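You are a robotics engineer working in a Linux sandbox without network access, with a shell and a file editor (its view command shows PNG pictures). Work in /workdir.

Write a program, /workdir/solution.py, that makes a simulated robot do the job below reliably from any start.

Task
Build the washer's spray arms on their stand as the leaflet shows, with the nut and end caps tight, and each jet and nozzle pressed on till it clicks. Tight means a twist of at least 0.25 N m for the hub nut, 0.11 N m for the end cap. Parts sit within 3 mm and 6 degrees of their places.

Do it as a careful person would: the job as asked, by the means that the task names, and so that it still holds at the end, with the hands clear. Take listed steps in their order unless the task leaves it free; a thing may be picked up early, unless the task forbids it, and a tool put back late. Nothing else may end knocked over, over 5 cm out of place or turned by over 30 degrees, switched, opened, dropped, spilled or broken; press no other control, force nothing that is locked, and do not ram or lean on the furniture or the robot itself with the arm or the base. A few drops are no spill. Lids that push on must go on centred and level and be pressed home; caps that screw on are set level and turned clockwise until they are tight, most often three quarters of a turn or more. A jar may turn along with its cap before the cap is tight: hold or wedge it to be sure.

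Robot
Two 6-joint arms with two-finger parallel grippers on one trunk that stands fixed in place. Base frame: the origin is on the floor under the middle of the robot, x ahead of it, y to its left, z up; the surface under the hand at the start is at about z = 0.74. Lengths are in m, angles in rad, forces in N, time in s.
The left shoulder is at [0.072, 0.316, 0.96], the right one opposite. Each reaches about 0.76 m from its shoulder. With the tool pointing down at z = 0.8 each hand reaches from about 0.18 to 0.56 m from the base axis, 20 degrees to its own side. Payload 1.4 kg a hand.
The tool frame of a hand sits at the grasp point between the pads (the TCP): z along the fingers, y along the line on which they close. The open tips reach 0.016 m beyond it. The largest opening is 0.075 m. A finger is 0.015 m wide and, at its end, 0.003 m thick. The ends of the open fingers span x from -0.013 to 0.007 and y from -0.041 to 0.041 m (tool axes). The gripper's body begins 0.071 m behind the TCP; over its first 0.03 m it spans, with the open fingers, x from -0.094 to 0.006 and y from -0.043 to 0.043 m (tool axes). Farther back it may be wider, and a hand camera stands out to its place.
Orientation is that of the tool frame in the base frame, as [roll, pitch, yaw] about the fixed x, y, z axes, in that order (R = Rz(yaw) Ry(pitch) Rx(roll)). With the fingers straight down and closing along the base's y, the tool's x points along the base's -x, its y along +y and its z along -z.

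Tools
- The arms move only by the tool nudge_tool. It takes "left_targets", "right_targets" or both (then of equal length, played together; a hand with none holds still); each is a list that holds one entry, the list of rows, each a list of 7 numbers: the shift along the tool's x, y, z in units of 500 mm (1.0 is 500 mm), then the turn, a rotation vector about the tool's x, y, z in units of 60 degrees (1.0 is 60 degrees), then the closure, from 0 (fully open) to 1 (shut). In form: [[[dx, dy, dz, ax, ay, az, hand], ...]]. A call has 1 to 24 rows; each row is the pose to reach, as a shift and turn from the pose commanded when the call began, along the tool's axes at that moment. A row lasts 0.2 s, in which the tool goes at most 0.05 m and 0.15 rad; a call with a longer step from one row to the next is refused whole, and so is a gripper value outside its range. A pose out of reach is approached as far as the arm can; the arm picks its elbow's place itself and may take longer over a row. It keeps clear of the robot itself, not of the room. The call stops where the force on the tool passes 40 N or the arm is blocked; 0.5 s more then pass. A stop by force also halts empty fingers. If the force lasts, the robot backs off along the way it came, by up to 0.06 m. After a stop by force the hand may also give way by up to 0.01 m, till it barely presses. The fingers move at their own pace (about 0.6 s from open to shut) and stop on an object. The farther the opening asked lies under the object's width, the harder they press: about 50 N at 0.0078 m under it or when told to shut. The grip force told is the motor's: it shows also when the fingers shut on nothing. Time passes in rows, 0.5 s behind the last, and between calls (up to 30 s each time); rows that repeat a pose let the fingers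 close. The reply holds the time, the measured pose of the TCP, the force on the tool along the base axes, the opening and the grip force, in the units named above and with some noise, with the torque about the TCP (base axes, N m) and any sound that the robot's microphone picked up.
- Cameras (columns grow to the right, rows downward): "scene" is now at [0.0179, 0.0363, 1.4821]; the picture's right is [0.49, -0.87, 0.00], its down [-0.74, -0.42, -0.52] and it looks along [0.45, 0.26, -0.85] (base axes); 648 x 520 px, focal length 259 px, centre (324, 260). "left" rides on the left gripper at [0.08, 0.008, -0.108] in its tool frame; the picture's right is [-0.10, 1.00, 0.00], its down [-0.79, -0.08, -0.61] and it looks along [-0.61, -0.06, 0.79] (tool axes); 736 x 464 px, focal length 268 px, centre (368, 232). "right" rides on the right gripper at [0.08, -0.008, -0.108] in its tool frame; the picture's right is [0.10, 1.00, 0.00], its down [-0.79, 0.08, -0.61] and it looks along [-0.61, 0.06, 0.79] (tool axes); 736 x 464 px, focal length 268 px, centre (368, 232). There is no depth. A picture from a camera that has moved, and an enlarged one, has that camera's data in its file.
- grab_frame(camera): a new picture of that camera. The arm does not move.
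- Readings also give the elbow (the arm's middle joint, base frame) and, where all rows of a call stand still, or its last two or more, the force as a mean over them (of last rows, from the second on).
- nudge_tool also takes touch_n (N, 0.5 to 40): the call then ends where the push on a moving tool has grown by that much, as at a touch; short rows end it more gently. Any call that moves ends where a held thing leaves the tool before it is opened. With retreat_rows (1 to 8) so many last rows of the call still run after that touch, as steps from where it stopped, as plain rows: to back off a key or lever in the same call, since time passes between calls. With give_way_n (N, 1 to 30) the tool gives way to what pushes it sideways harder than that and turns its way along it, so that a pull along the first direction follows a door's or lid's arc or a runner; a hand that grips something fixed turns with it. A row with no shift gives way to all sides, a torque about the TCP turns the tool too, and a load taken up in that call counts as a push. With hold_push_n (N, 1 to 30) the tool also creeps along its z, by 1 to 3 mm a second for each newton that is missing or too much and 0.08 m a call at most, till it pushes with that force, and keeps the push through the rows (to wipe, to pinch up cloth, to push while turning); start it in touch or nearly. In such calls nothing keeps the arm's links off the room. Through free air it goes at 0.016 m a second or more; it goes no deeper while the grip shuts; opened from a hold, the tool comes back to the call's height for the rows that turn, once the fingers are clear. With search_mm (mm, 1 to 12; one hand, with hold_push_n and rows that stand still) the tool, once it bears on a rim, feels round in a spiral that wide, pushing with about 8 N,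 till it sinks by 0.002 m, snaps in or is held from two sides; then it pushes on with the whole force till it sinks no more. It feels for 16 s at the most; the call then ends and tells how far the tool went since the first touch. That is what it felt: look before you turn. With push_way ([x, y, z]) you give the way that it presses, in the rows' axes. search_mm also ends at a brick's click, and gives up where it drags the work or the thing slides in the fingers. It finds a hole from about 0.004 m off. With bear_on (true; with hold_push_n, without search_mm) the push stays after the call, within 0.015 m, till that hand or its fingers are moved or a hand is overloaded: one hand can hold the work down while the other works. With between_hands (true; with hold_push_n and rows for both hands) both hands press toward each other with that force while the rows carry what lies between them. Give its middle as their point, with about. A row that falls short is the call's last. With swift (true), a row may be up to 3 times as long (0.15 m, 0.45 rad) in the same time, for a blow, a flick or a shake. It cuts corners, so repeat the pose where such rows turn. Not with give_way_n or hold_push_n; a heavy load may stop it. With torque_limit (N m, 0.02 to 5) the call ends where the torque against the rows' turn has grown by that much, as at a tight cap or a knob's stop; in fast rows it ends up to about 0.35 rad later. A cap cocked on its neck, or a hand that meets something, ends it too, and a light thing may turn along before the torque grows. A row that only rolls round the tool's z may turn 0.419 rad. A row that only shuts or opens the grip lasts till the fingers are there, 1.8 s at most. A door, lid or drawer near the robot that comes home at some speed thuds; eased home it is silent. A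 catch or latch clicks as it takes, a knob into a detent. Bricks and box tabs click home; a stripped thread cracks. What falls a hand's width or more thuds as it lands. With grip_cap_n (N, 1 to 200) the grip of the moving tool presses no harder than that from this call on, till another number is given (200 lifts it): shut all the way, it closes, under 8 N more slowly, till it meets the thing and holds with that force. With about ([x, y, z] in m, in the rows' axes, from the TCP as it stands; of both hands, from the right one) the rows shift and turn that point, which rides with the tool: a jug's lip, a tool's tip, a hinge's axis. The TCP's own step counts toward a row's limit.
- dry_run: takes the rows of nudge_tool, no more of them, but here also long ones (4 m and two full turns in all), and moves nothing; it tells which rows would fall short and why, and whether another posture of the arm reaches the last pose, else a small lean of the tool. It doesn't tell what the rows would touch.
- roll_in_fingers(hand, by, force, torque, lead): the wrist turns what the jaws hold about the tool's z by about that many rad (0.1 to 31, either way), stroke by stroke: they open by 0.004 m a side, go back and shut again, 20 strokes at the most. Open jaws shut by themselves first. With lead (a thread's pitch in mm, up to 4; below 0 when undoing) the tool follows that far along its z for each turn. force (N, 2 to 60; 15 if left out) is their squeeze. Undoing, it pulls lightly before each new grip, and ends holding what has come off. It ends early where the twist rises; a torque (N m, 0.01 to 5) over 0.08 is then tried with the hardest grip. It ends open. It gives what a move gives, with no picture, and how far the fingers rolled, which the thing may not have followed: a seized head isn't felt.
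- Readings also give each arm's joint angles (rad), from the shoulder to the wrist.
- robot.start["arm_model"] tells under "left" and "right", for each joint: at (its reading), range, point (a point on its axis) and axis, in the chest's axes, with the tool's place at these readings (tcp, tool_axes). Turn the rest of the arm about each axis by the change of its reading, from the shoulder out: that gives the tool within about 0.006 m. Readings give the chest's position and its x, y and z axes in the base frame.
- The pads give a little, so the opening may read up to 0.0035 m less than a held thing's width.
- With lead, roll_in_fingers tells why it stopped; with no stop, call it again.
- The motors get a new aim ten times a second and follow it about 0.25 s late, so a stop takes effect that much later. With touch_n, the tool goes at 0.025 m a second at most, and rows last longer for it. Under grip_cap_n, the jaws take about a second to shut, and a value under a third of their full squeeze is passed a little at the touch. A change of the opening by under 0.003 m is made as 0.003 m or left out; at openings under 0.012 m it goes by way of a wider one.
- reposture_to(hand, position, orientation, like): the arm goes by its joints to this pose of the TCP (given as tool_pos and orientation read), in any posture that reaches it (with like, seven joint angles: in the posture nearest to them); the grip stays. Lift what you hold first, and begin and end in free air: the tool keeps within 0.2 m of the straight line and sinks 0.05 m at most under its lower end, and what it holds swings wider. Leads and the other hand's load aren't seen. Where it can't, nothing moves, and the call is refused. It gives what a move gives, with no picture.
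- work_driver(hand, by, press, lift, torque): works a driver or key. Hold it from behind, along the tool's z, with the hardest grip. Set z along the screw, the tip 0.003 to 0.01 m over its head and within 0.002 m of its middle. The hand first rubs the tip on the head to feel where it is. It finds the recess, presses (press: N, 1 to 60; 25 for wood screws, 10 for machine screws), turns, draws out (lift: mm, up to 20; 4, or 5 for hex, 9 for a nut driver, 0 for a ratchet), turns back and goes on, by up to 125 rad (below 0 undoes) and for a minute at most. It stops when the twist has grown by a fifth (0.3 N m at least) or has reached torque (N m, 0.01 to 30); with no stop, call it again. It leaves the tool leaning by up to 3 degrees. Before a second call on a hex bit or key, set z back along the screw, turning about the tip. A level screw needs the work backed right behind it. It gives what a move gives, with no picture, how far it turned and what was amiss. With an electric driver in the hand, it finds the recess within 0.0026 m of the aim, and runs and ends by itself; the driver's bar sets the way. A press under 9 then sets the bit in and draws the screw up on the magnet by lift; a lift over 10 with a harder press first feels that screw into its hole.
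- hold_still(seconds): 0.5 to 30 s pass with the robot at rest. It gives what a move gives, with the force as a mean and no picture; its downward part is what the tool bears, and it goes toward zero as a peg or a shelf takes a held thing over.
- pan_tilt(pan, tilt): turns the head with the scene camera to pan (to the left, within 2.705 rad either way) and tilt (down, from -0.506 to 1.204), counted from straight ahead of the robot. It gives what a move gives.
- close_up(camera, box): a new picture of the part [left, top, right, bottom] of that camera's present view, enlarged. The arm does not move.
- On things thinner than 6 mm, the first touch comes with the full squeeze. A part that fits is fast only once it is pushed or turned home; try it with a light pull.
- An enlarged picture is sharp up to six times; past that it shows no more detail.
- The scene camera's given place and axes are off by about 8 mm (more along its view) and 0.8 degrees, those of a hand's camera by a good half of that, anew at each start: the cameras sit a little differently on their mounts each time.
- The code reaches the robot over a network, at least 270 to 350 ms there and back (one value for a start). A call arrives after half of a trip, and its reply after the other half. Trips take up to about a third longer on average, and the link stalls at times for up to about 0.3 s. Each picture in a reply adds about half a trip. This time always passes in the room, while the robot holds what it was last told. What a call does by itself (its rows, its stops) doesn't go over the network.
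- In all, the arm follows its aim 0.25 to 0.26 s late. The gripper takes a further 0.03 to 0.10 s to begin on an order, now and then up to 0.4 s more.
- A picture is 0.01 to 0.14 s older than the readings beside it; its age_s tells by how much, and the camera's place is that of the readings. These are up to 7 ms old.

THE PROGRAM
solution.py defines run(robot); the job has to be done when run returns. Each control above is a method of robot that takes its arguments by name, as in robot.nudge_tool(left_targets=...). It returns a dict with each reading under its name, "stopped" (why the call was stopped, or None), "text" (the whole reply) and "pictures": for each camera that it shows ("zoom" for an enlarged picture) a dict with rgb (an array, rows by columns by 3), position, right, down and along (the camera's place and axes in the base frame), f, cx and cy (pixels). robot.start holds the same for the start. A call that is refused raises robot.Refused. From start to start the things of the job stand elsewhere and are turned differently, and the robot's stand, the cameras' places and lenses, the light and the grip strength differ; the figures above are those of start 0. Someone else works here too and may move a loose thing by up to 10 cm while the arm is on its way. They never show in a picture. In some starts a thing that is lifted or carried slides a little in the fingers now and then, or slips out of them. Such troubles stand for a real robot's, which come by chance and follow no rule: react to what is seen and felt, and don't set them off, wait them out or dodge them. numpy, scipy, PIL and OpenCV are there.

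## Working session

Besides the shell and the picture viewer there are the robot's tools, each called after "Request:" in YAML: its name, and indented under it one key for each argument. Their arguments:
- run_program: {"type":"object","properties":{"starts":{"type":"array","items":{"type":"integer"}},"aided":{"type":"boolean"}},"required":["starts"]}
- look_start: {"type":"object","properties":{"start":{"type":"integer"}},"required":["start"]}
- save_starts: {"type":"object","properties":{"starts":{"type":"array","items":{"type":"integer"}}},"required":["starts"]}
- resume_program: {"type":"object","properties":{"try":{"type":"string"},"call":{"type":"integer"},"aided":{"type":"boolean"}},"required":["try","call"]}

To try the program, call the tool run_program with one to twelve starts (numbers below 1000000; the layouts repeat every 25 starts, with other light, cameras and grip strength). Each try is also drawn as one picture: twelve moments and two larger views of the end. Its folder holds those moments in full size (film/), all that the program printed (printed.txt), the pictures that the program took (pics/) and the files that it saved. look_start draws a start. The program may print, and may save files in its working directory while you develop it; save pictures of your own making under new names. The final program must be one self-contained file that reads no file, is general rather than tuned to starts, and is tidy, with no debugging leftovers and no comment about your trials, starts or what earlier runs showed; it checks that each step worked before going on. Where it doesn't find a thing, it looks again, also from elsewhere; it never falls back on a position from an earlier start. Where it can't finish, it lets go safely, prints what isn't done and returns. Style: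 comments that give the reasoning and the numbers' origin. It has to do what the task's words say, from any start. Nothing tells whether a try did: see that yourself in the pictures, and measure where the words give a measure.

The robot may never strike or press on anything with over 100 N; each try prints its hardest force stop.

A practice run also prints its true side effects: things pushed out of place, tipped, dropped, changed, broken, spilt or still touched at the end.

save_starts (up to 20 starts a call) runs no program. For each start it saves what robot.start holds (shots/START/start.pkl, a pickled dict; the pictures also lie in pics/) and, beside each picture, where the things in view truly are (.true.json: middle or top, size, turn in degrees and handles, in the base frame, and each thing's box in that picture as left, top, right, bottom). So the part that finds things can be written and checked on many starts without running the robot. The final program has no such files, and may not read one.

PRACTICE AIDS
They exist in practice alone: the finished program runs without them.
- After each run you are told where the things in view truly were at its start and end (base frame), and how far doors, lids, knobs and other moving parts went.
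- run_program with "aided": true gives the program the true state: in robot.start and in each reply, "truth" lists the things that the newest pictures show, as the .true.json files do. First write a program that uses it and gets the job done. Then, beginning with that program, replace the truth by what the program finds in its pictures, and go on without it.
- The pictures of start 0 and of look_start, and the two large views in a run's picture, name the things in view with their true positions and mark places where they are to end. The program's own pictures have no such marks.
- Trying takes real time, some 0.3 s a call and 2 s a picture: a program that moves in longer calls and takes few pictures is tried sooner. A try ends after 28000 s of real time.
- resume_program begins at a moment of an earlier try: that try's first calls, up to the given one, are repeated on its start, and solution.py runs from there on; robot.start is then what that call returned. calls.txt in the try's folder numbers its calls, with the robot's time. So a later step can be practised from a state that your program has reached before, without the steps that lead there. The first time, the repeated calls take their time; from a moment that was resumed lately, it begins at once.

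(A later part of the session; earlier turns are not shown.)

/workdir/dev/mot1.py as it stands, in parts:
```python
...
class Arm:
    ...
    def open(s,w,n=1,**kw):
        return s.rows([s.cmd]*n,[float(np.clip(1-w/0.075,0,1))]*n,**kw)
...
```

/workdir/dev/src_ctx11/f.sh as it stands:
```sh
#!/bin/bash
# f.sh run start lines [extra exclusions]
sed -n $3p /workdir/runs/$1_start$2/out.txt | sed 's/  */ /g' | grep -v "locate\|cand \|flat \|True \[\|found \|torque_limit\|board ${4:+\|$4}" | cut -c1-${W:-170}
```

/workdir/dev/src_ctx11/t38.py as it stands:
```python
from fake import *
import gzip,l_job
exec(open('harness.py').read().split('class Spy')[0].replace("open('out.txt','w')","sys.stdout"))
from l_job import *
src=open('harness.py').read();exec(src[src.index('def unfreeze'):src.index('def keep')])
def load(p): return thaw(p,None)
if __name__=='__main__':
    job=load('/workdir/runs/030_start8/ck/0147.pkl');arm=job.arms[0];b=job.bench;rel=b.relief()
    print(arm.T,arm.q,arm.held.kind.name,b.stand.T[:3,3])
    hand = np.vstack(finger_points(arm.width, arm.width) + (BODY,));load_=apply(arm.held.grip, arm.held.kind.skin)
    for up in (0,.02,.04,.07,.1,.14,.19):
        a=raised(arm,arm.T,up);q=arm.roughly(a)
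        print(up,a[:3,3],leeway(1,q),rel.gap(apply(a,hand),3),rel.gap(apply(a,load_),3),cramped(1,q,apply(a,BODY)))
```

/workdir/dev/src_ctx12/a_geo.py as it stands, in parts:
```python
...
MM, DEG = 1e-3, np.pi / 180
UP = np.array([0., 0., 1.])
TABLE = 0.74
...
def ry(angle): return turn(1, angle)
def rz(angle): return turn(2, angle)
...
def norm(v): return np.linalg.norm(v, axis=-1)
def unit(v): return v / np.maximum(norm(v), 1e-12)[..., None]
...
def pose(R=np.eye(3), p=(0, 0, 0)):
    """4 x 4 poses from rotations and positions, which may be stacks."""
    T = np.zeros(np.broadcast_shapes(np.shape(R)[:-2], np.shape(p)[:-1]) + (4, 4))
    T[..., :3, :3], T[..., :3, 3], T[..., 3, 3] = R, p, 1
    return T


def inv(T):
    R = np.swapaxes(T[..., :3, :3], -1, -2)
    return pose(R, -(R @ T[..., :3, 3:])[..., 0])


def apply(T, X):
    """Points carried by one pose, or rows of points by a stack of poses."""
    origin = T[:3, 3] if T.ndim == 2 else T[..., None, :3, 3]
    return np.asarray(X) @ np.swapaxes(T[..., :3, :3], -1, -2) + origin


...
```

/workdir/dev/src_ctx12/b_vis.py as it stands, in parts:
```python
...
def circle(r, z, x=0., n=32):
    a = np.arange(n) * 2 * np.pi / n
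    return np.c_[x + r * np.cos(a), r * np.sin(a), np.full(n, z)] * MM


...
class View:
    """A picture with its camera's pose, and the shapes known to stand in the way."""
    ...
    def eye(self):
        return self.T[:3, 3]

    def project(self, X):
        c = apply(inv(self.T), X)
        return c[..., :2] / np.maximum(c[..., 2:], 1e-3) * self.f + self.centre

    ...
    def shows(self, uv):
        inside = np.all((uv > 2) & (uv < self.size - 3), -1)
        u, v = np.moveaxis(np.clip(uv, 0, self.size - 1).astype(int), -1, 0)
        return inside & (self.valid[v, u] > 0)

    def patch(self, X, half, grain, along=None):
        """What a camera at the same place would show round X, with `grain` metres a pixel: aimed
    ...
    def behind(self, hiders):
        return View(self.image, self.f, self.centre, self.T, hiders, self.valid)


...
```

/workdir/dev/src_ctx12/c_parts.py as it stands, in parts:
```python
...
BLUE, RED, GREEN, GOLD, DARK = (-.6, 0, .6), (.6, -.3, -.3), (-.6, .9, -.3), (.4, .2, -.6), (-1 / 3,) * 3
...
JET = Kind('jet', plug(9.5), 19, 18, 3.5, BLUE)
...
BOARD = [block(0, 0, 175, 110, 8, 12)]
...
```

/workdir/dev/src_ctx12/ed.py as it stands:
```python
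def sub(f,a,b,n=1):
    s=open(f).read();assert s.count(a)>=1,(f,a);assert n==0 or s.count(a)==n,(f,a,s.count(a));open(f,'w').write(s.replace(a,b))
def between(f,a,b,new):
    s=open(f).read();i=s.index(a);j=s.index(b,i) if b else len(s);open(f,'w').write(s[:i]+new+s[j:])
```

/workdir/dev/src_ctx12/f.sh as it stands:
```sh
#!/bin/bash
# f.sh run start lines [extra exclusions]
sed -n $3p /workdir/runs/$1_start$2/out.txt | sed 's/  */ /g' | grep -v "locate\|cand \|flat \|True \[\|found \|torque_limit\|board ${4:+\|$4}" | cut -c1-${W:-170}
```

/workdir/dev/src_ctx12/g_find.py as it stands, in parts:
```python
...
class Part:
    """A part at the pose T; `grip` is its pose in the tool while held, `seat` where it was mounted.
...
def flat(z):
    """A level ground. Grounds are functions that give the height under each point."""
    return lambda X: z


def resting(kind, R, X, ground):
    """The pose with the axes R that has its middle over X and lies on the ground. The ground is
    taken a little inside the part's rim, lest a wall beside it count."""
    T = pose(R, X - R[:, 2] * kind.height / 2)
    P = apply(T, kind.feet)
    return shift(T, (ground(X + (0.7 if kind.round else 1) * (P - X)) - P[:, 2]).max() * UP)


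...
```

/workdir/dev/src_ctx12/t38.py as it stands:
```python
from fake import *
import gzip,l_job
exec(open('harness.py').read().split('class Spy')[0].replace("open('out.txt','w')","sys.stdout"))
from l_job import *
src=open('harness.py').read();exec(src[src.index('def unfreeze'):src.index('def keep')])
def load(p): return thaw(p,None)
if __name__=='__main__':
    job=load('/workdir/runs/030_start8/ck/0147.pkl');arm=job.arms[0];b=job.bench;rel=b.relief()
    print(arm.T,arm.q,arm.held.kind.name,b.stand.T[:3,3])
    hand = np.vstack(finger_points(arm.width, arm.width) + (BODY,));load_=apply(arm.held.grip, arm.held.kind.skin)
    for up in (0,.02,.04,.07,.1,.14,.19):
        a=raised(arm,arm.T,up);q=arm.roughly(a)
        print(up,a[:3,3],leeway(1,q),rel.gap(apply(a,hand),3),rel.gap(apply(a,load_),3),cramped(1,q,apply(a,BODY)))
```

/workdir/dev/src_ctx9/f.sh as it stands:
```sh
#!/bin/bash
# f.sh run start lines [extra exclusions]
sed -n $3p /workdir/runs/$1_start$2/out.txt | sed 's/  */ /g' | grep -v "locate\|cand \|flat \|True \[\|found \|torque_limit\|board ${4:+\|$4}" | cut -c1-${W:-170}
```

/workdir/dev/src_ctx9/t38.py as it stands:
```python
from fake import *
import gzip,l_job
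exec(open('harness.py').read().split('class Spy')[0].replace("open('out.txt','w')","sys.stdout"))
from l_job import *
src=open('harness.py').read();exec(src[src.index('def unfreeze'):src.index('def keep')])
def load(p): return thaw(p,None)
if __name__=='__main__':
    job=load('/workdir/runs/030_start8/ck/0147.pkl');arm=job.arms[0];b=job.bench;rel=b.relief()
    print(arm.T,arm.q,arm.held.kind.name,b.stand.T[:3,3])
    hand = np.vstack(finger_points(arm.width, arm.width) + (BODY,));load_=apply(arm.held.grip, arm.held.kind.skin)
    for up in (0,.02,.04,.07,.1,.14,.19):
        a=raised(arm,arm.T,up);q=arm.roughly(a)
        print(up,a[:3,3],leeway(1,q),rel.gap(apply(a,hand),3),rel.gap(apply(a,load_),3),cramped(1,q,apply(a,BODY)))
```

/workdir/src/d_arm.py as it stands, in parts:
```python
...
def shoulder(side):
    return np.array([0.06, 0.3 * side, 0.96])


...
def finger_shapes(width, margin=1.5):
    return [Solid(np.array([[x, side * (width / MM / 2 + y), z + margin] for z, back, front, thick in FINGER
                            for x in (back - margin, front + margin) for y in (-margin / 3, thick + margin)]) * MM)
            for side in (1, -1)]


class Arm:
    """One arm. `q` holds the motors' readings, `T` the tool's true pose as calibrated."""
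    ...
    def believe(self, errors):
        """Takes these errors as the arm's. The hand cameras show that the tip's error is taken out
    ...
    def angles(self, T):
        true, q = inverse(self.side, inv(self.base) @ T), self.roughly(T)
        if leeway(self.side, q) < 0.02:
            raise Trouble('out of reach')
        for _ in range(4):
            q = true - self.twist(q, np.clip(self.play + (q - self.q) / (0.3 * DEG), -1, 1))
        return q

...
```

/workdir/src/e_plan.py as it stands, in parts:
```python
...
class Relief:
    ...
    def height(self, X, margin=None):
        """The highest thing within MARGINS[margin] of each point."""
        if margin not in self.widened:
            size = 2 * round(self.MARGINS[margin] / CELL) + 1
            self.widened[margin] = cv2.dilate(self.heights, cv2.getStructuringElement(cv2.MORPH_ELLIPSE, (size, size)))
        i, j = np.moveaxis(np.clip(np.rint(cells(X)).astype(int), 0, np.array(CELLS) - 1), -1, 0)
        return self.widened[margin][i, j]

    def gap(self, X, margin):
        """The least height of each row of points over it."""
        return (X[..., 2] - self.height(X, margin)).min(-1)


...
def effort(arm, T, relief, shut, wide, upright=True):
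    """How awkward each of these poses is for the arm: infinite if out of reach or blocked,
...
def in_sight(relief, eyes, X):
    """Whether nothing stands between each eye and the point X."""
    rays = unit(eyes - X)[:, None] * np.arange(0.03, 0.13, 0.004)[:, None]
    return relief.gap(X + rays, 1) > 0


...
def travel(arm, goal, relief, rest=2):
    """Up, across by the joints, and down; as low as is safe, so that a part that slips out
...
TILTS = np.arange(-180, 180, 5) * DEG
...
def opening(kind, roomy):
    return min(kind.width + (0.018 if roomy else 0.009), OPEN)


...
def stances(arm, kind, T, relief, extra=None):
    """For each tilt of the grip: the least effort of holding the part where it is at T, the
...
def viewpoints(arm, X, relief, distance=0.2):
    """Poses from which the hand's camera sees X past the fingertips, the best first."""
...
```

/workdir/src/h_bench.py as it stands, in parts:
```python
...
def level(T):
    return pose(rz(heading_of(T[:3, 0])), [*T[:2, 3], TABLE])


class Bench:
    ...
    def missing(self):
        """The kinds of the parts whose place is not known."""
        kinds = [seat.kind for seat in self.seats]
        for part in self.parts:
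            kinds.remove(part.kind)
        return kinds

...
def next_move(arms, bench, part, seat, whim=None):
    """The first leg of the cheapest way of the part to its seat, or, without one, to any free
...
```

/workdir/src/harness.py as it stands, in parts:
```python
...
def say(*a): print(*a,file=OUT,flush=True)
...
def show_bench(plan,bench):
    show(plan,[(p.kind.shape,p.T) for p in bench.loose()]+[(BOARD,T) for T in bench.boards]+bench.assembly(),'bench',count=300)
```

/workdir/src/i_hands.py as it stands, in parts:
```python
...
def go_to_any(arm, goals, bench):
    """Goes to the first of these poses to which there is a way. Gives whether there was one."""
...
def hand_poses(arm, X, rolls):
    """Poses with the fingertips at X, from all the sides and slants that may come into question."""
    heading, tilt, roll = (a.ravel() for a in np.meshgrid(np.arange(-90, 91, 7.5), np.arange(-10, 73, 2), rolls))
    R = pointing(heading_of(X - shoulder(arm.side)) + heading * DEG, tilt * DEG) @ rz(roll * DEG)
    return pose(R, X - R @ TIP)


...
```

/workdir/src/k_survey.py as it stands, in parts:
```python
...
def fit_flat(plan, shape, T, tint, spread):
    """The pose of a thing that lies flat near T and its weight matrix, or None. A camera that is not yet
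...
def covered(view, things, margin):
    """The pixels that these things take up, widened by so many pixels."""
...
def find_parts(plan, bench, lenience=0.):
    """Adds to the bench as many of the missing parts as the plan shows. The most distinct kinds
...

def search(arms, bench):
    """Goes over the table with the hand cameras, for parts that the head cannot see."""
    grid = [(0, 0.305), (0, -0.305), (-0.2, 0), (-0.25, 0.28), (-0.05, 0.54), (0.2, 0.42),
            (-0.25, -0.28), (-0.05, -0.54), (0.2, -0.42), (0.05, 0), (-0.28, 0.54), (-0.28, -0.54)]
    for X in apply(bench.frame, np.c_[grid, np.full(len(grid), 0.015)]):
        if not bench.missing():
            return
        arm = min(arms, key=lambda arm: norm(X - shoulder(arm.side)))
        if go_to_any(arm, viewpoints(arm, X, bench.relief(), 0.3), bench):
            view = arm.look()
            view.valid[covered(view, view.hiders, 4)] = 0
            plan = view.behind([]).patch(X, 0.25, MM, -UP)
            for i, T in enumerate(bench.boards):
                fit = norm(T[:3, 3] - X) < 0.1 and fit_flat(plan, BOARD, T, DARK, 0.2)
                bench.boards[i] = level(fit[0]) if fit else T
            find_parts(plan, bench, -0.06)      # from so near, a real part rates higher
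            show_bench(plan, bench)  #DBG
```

```bash
cd /workdir/src; cat > /tmp/e.py <<'EOF'
from ed import *
between('k_survey.py','def search(arms, bench):',None,'''def search(arms, bench):
    """Goes over the table with the hand cameras, for parts that the head cannot see. Each look is
    aimed at what has not been seen yet, from the boards outward."""
    relief = bench.relief()
    spots = apply(bench.frame, [[x, y, 0.015] for x in np.arange(-0.36, 0.3, 0.03) for y in np.arange(-0.6, 0.61, 0.03)])
    spots = spots[relief.height(spots, 2) < TABLE + 0.015]
    spots = spots[np.argsort(np.min([norm(spots - T[:3, 3]) for T in bench.boards], 0))]
    while bench.missing() and len(spots):
        X = spots[norm(spots - spots[0]) < 0.1].mean(0)
        arm = min(arms, key=lambda arm: norm(X - shoulder(arm.side)))
        spots = spots[norm(spots - spots[0]) > 0.02]
        if go_to_any(arm, viewpoints(arm, X, relief, 0.3), bench):
            view = arm.look()
            view.valid[covered(view, view.hiders, 4)] = 0
            plan = view.behind([]).patch(X, 0.25, MM, -UP)
            for i, T in enumerate(bench.boards):
                fit = norm(T[:3, 3] - X) < 0.1 and fit_flat(plan, BOARD, T, DARK, 0.2)
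                bench.boards[i] = level(fit[0]) if fit else T
            find_parts(plan, bench, -0.06)      # from so near, a real part rates higher
            whole = plan.shows(plan.project(spots[:, None] + circle(25, 0, n=6))).all(1)
            spots = spots[~(whole & in_sight(relief, plan.eye, spots))]
            say('   search', X, arm.hand, len(spots)); show_bench(plan, bench)  #DBG
''')
sub('e_plan.py','''    """Whether nothing stands between each eye and the point X."""
    rays = unit(eyes - X)[:, None] * np.arange(0.03, 0.13, 0.004)[:, None]
    return relief.gap(X + rays, 1) > 0''','''    """Whether nothing stands between each eye and the point X, or between the eye and each point."""
    rays = unit(eyes - X)[:, None] * np.arange(0.03, 0.17, 0.004)[:, None]
    return relief.gap(X[..., None, :] + rays, 1) > 0''')
EOF
PYTHONPATH=. python /tmp/e.py; cat fake.py | head -60
cat > t64.py <<'EOF'
from t38 import *
import k_survey,time
job=load(sys.argv[1]);b=job.bench
for a in job.arms: a.believe(a.errors)
def go_any(arm,goals,bench):
    for g in goals[:4]:
        try:
            arm.follow=lambda *a,**k:None
            travel(arm,g,bench.relief());arm.q=arm.angles(g);return True
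        except NoWay as e: print('noway',g[:3,3])
    print('  none',len(goals));return False
def look(self,*a):
    return View(np.zeros((464,736,3),np.float32),self.whole['f'],(368,232),self.T@self.lens,[(finger_shapes(self.width),self.T)])
Arm.look=look;k_survey.go_to_any=go_any;k_survey.find_parts=lambda *a:None;k_survey.fit_flat=lambda *a:None
import builtins;builtins.say=say
k_survey.say=say
J=np.array([[.02,.541,.755]])
def sb(plan,bench):
    print('      jet seen',plan.shows(plan.project(J[:,None]+circle(25,0,n=6))).all(1),in_sight(b.relief(),plan.eye,J),plan.eye)
k_survey.show_bench=sb
if not b.missing(): b.parts.pop()
t=time.time();search(job.arms,b);print(time.time()-t)
EOF
python t64.py /workdir/runs/036_start31/ck/0965.pkl 2>&1 | cut -c1-120 | head -90
```

```text
import builtins,pickle,time,sys
from dbg import *
builtins.say=print;builtins.mmdeg=mmdeg;builtins.TRAILS=[];builtins.CANDS=[]
from k_survey import *
class Fake:
    def __init__(s,n): s.start=pickle.load(open(f'/workdir/shots/{n}/start.pkl','rb'))
    def reposture_to(s,**k): return s.start
def setup(n):
    r=Fake(n);S,B,boards,parts=pickle.load(open('/workdir/dev/bench%d.pkl'%n,'rb'))
    b=Bench(S,B,boards);b.parts=[Part([K for K in KINDS.values() if K.name==k][0],T) for k,T in parts]
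    return [Arm(r,h) for h in SIDES],b
def topview(bench,ways=()):
    h=bench.relief(more=[(STAND.shape[:1],T) for T in ways]).heights
    return np.repeat(np.clip((h[150:580,100:1000]-.735)**.5*800,0,255)[::-1,::-1,None],3,2)
def snap(b):
    for p in b.parts:
        z=p.T[:3,2];a=angle_between(z,UP)
        if leaning(p.T)<(9 if p.kind.round else 1.5)*DEG:
            a2=round(a/(np.pi/2))*np.pi/2;R=rotm(unit(np.cross(UP,z))*(a2-a))@p.T[:3,:3]
            p.T=resting(p.kind,R,p.middle,b.ground(p.kind))
        else: p.T=shift(p.T,max(0,TABLE-lowest(p.kind,p.T))*UP)
   search [0.1579 0.6627 0.755 ] left 624
      jet seen [False] [ True] [0.1192 0.5539 1.0323]
   search [0.5974 0.2541 0.755 ] left 524
      jet seen [False] [False] [0.4372 0.2754 1.0081]
   search [0.1559 0.7704 0.755 ] left 468
      jet seen [False] [ True] [0.1149 0.6142 1.0079]
   search [0.7101 0.239  0.755 ] left 411
      jet seen [False] [False] [0.474  0.2688 0.9375]
   search [0.4581 0.2393 0.755 ] left 354
      jet seen [False] [False] [0.3454 0.2645 1.0324]
   search [0.0773 0.5614 0.755 ] left 317
      jet seen [ True] [ True] [0.0614 0.4473 1.0321]
   search [0.5082 0.3561 0.755 ] left 301
      jet seen [False] [False] [0.3497 0.3857 1.0079]
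   search [0.1819 0.5061 0.755 ] left 290
      jet seen [False] [ True] [0.045  0.4805 1.0882]
   search [0.0183 0.5612 0.755 ] left 272
      jet seen [ True] [ True] [0.0282 0.4465 1.032 ]
   search [0.2389 0.452  0.755 ] left 249
      jet seen [False] [False] [0.3071 0.3598 1.0313]
   search [0.0013 0.522  0.755 ] left 239
      jet seen [ True] [ True] [-0.0237  0.4608  1.0481]
   search [0.0121 0.5116 0.755 ] left 234
      jet seen [ True] [ True] [-0.0016  0.5045  1.0554]
   search [0.2369 0.8852 0.755 ] left 195
      jet seen [False] [ True] [0.1712 0.6934 0.976 ]
   search [0.3729 0.5054 0.755 ] left 186
      jet seen [False] [ True] [0.2725 0.4485 1.0323]
   search [0.342  0.2842 0.755 ] left 152
      jet seen [False] [False] [0.2277 0.2982 1.032 ]
   search [ 0.6656 -0.0353  0.755 ] right 128
      jet seen [False] [False] [ 0.4526 -0.1388  0.9399]
  none 0
   search [0.3545 0.348  0.755 ] left 123
      jet seen [False] [False] [0.2607 0.2822 1.032 ]
   search [0.8837 0.2485 0.755 ] left 97
      jet seen [False] [False] [0.5657 0.2775 0.9211]
   search [ 0.4865 -0.0489  0.755 ] right 54
      jet seen [False] [False] [ 0.3535 -0.1379  1.0096]
   search [0.7448 0.4718 0.755 ] left 53
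      jet seen [False] [False] [0.4613 0.3263 0.921 ]
   search [-0.1031  0.8171  0.755 ] left 47
      jet seen [False] [ True] [-0.0505  0.6209  0.9763]
   search [0.4516 0.6129 0.755 ] left 40
      jet seen [False] [ True] [0.2885 0.4923 0.9761]
   search [0.734  0.4822 0.755 ] left 39
      jet seen [False] [False] [0.5026 0.2628 0.9209]
   search [0.2281 0.3033 0.755 ] left 24
      jet seen [False] [False] [0.2145 0.3112 1.055 ]
   search [0.1941 1.0028 0.755 ] left 23
      jet seen [False] [ True] [0.1353 0.7433 0.8934]
   search [-0.2058  0.5341  0.755 ] left 7
      jet seen [False] [ True] [-0.0689  0.6161  1.0072]
   search [ 0.3291 -0.0025  0.755 ] right 0
      jet seen [False] [False] [ 0.2598 -0.0927  1.0333]
5.933037281036377
```

```bash
cd /workdir/src; cat > t65.py <<'EOF'
from t38 import *
job=load('/workdir/runs/036_start31/ck/0965.pkl');b=job.bench
for a in job.arms: a.believe(a.errors)
seat=b.seats[job.done];print(seat.kind.name)
for X in ([.02,.541],[.02,.52],[.02,.50],[0.1,.50],[-.1,.52],[.19,.3],[.19,.4],[.2,.1]):
  for R in (np.eye(3),ry(np.pi/2),rz(np.pi/2)@ry(np.pi/2)):
    p=Part(JET,resting(JET,R,np.array([*X,.75]),flat(TABLE)));b.parts.append(p)
    v=viewpoints(job.arms[0],p.middle,b.relief(),.19)
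    print(X,R[:,2].round(),len(v),end=' ')
    if next_move(job.arms,b,p,seat) is None: print('NONE')
    b.parts.remove(p)
EOF
python t65.py | cut -c1-170; W=170 ./f.sh 036 18 '1,400p' | grep -n -B12 -A6 "SETBACK" | cut -c1-170 | head -70
```

```text
jet
[0.02, 0.541] [0. 0. 1.] 70 NONE
[0.02, 0.541] [1. 0. 0.] 70 NONE
[0.02, 0.541] [0. 1. 0.] 70 NONE
[0.02, 0.52] [0. 0. 1.] 35    plan jet 9.6 left tilts [30, 30] roomy 0 1 to (array([0.34, 0.18, 0.74]), array([0., 0., 1.]))
[0.02, 0.52] [1. 0. 0.] 34    plan jet 13.3 left tilts [16, 5] roomy 0 1 to (array([0.4264, 0.1064, 0.7495]), array([-0.7071, -0.7071,  0.    ]))
[0.02, 0.52] [0. 1. 0.] 34 NONE
[0.02, 0.5] [0. 0. 1.] 17 NONE
[0.02, 0.5] [1. 0. 0.] 17 NONE
[0.02, 0.5] [0. 1. 0.] 17 NONE
[0.1, 0.5] [0. 0. 1.] 17 NONE
[0.1, 0.5] [1. 0. 0.] 17 NONE
[0.1, 0.5] [0. 1. 0.] 17 NONE
[-0.1, 0.52] [0. 0. 1.] 40    plan jet 7.2 left tilts [35, 35] roomy 1 1 to (array([0.34, 0.18, 0.74]), array([0., 0., 1.]))
[-0.1, 0.52] [1. 0. 0.] 38    plan jet 12.5 left tilts [16, 5] roomy 0 1 to (array([0.4264, 0.1064, 0.7495]), array([-0.7071, -0.7071,  0.    ]))
[-0.1, 0.52] [0. 1. 0.] 38    plan jet 7.6 left tilts [35, 50] roomy 1 1 to (array([0.42, 0.1 , 0.74]), array([0., 0., 1.]))
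[0.19, 0.3] [0. 0. 1.] 0 NONE
[0.19, 0.3] [1. 0. 0.] 0 NONE
[0.19, 0.3] [0. 1. 0.] 0 NONE
[0.19, 0.4] [0. 0. 1.] 0 NONE
[0.19, 0.4] [1. 0. 0.] 0 NONE
[0.19, 0.4] [0. 1. 0.] 0 NONE
[0.2, 0.1] [0. 0. 1.] 25    plan jet 7.7 left tilts [35, 35] roomy 1 1 to (array([0.34, 0.18, 0.74]), array([0., 0., 1.]))
[0.2, 0.1] [1. 0. 0.] 25    plan jet 8.0 left tilts [35, 50] roomy 1 1 to (array([0.42, 0.1 , 0.74]), array([0., 0., 1.]))
[0.2, 0.1] [0. 1. 0.] 25 NONEsed: -e expression #1, char 7: extra characters after command
```

```bash
cd /workdir/src; cat c_parts.py; cat > t66.py <<'EOF'
from t38 import *
job=load('/workdir/runs/036_start31/ck/0965.pkl');b=job.bench
for a in job.arms: a.believe(a.errors)
seat=b.seats[job.done];X=np.array([.02,.541,.751]);print(apply(inv(b.boards[0]),X))
import pickle
L=pickle.load(open('/workdir/runs/036_start31/log.pkl','rb'))
for n,name,kw,r in L:
    for t in r.get('truth') or []:
        if np.linalg.norm(np.array(t['centre'])[:2]-X[:2])<.05 and n%20==0 or 'board' in t['name'] and n<3: print(n,t)
for z in (TABLE,TABLE+.008):
    p=Part(JET,resting(JET,np.eye(3),X,flat(z)));b.parts.append(p)
    c=stances(job.arms[0],JET,p.T,b.relief(p))[0];print(z,[(round(t/DEG),round(x,1)) for t,x in zip(TILTS,c) if np.isfinite(x)])
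    arm=job.arms[0];rel=b.relief(p)
    for depth in (6,3):
        P = hand_poses(arm, p.middle + 2 * MM * UP, [0]) @ pose(p=[0, 0, depth * MM]);print(depth,np.isfinite(effort(arm,P,rel,JET.width,opening(JET,True))).sum(),np.isfinite(effort(arm,P,rel,JET.width,opening(JET,False))).sum())
    b.parts.remove(p)
EOF
python t66.py | cut -c1-250; W=170 ./f.sh 036 18 '1,400' | grep -n -B12 -A6 "SETBACK" | cut -c1-170 | head -70
```

```text
from b_vis import *
# ---------------------------------------------------------------- the kit
# Sizes are in mm, as measured in close-ups. A part's origin is the middle of its underside,
# z is its axis, and x runs along an arm or along the stand's plate.

class Kind:
    def __init__(self, name, shape, width, height, bite, tint=None, length=None, kg=0.):
        self.name, self.shape, self.tint, self.kg = name, shape, tint, kg
        self.width, self.height = width * MM, height * MM     # where the fingers take it
        self.bite = bite * MM                                 # fingertips above its underside
        self.round = length is None
        self.radius = (width if self.round else length) / 2 * MM
        self.most_tilt = np.pi if self.round else 35 * DEG     # past that the camera meets an arm's end
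        self.reversible = name in ('bearing ring', 'spacer', 'thrust washer')
        self.convincing = 0.62 if self.round else 0.38      # a rating that chance edges do not reach
        self.lookalike = {'bearing ring': 0.22, 'thrust washer': 0.14, 'hub nut': 0.06, 'end cap': 0.03}.get(name, 0)
        self.edge_count = 240 if self.round else 800
        self.points = np.vstack([piece.points for piece in shape])
        along = np.linspace(-1, 1, 15) * self.radius
        self.skin = self.points[::3] if self.round else np.array(
            [(x, y * self.width / 2, z * self.height) for x in along for y in (-1, 1) for z in (0, 1)])
        self.feet = self.points if self.round else np.vstack([self.points, np.outer(np.linspace(-1, 1, 41), [self.radius, 0, 0])])


def blade(root, root_width, tip, tip_width, corner, height, side):
    """One wing of a spray arm: tapered, with round corners, its edges filleted by 3 mm."""
    a, layers = np.linspace(0, np.pi / 2, 5), []
    for z, inset in ((0, 3), (0.9, 0.9), (3, 0), (height - 3, 0), (height - 0.9, 0.9), (height, 3)):
        r, w = corner - inset, root_width / 2 - inset
        half = np.vstack([np.c_[tip - corner + r * np.cos(a), tip_width / 2 - corner + r * np.sin(a), np.full(len(a), z)],
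                          [root, w, z]])
        layers += [half, half * [1, -1, 1]]
    return Solid(np.vstack(layers) * [side, 1, 1] * MM, crease=2, weight=0.4)


def spout(x, r, bore, foot, top):
    """A nipple or a threaded neck on an arm, chamfered by 1 mm."""
    return [lathe((r, foot), (r, top - 1.05), (r - 1.05, top), x=x, n=20), Rim(circle(bore, top, x, 20), weight=3)]


def plug(r):
    """A jet or a nozzle: a chamfered top with a small bore, a groove, and the socket underneath."""
    return [lathe((r, 0), (r, 14.6), (r - 2, 18), crease=0.7), Rim(circle(1.75, 18, n=16)),
            Rim(circle(r, 9), 0, 1, False), Rim(circle(r - 2.9 if r > 9 else r - 2.3, 0), -1, 1)]


def hoop(r, bore, height):
    return [lathe((r, 0), (r, height)), Rim(circle(bore, height), 1, 1, False), Rim(circle(bore, 0), -1, 1, False)]


JET_X, NECK_X, NOZZLE_X = (-97.9, -51.8, 51.8, 97.9), (-152, 152), (-119.1, -62.6, 62.6, 119.1)
BLUE, RED, GREEN, GOLD, DARK = (-.6, 0, .6), (.6, -.3, -.3), (-.6, .9, -.3), (.4, .2, -.6), (-1 / 3,) * 3

STAND = Kind('stand', [
    stack(oblong(100, 70, 3.5, 15), oblong(100, 70, 13.2, 15), oblong(99, 69, 14.2, 14), crease=2),
    lathe((25.2, 14.2), (25.2, 39.4)),
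    stack(oblong(14, 9, 40), oblong(14, 9, 97.3), oblong(11.6, 6.6, 101.4), crease=1.2),
    lathe((4.9, 101.4), (4.9, 121), (3.6, 123), n=20, crease=2)], 18, 101, 44, length=245)
RING = Kind('bearing ring', hoop(26, 18, 8.6), 52, 8.6, 0.)
SPACER = Kind('spacer', hoop(23, 18, 19), 46, 19, 4., GREEN)
WASHER = Kind('thrust washer', hoop(18, 5.7, 4), 36, 4, -1.5, GOLD)
NUT = Kind('hub nut', [lathe((19.15, 6), (19.15, 18.7), (18, 20)), lathe((10, 0), (10, 6)),
                       Rim(circle(5.4, 20), 1, 3, False), Rim(circle(5.4, 0), -1, 3, False)], 38, 20, 5.)
CAP = Kind('end cap', [lathe((13.95, 0), (14.2, 2), (14.2, 15.5), (12.95, 18.9), crease=0.8),
                       Rim(circle(10.5, 0), -1, weight=1)], 28, 19, 4.)
JET = Kind('jet', plug(9.5), 19, 18, 3.5, BLUE)
NOZZLE = Kind('nozzle', plug(7.5), 15, 18, 3.5, RED)
WASH_ARM = Kind('wash arm', sum(
    [spout(x, 5.05, 2.4, 20, 27.8) for x in JET_X] + [spout(x, 9.1, 6, 20, 29.9) for x in NECK_X],
    [stack(oblong(24, 24, 0), oblong(24, 24, 20)), Rim(oblong(14.5, 9.6, 20), blind=False),
     blade(24, 38, 170, 31, 13, 20, 1), blade(24, 38, 170, 31, 13, 20, -1)]), 48, 20, 4., length=340, kg=0.3)
RINSE_ARM = Kind('rinse arm', sum(
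    [spout(x, 4.1, 1.9, 14, 21.9) for x in NOZZLE_X],
    [stack(oblong(22, 22, 0), oblong(22, 22, 14)), Rim(oblong(9.6, 14.6, 14), blind=False),
     blade(22, 24.2, 135, 19.7, 7, 14, 1), blade(22, 24.2, 135, 19.7, 7, 14, -1)]), 44, 14, 2.5, length=270, kg=0.15)


def block(x, y, a, b, top, corner=0):
    return Solid(np.vstack([oblong(a, b, z, corner) for z in (0, top)]) + [x * MM, y * MM, 0], crease=2)


# The parts lie on and round two boards, left and right of the stand; x points toward the leaflet.
BOARD = [block(0, 0, 175, 110, 8, 12)]
BOARD_Y = (0.305, -0.305)
RESTS = ([block(x, -75, 4, 25, 18) for x in (-110, 110)],
         [block(x, 75, 4, 25, 18) for x in (-85, 85)] + [block(-40, -55, 9, 9, 18, 8)])
PEGS = ([block(x, -10, 4, 4, 13) for x in (-135, -75, -15, 45)] + [block(x, 55, 7, 7, 12, 6) for x in (-135, -70)],
        [block(x, 15, 3, 3, 13) for x in (-135, -75, -15, 45)] + [block(-40, -55, 4, 4, 24)])
LEAFLET = [block(270, 0, 75, 213, 310)]     # stands behind the gap between the boards
[-0.1811  0.0119  0.011 ]
20 {'name': 'wash jet', 'centre': [0.02, 0.541, 0.751], 'size': [0.019, 0.019, 0.018], 'yaw': 55.0, 'tilt': 123, 'foot_top_z': [0.737, 0.765]}
40 {'name': 'wash jet', 'centre': [0.02, 0.541, 0.751], 'size': [0.019, 0.019, 0.018], 'yaw': 55.0, 'tilt': 123, 'foot_top_z': [0.737, 0.765]}
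60 {'name': 'wash jet', 'centre': [0.02, 0.541, 0.751], 'size': [0.019, 0.019, 0.018], 'yaw': 55.0, 'tilt': 123, 'foot_top_z': [0.737, 0.765]}
680 {'name': 'wash jet', 'centre': [0.02, 0.541, 0.751], 'size': [0.019, 0.019, 0.018], 'yaw': 55.0, 'tilt': 123, 'foot_top_z': [0.737, 0.765]}
0.74 []
6 0 0
3 34 34
0.748 [(-40, 0.4), (-35, 0.2), (-30, 0.2), (-25, 0.2), (-20, 0.9), (-15, 0.9), (-10, 1.0), (-5, 1.0), (0, 1.0), (5, 1.0), (10, 1.0), (15, 1.0), (20, 1.0), (25, 1.1), (30, 1.2), (35, 1.2)]
6 44 44
3 46 46
80- post 0.0178 [ 1.2 -0.3 3.1 -0. -0.5 0. ]
81- dragged [16.8 0.6 -1.3 -0.8 -2.3 -0.1] [13.3, -6.1, 5.1] 0.0186
82- dragged [14.4 0.1 -1.1 -1. -2.6 -0.1] [17.7, -7.8, 3.9] 0.0189
83- dragged [27.7 1. 1.9 -1.7 -5.4 0.3] [17.3, -1.6, 0.2] 0.0186
84- dragged [23.9 -3.4 0.5 1.3 -5.8 -3.5] [22.1, -3.7, -2.0] 0.0186
85- dragged [15.1 -3.6 -0. 0.4 -3.3 -2.5] [21.7, -3.8, -3.5] 0.0203
86- dragged [ 2.7 -2.7 1. -1. -0.7 0.1] [21.7, -5.9, -2.3] 0.0208
87- dragged [-4.3 -1.5 1.6 -0.4 0.5 0.6] [20.8, -5.7, -3.7] 0.02
88- dragged [-3.5 -0.5 1.5 -0.3 0.8 0.5] [20.4, -5.2, -3.9] 0.0197
89- dragged [0.6 0.7 1.2 0.2 0.2 0.3] [20.9, -6.4, -3.1] 0.0197
90- dragged [ 1.3 1.4 0.6 0.2 -0.5 0.5] [20.6, -6.0, -4.0] 0.0192
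91- [89 nudge_tool 234s] {} ['stopped in row 3 (left hand): the held thing left the tool; the commanded pose is now the measured one']
92:SETBACK the left arm was stopped under its load [('place_stand', 2426), ('drag_stand', 1767), ('strain', 711)]
93-=== checkpoint setback call 90 t 235
94- truth [('arm stand', [0.392, 0.084, 0.802], 0), ('bearing ring', [0.558, 0.439, 0.752], 0), ('wash arm', [0.545, 0.29, 0.772], 0), ('arm spacer', [0.718, -0.273, 0.75
95- rating 0.72524345
96- stand [-0.8 0.1 0.7 0.1 0.4 -0.1] 0.88 1
97- settled [-0.5 0.9 0. -0. 0.1 -0.1] high 1.0
98- post 0.0178 [ 0.4 -1.3 0.6 -0. -0.1 0.1]
```

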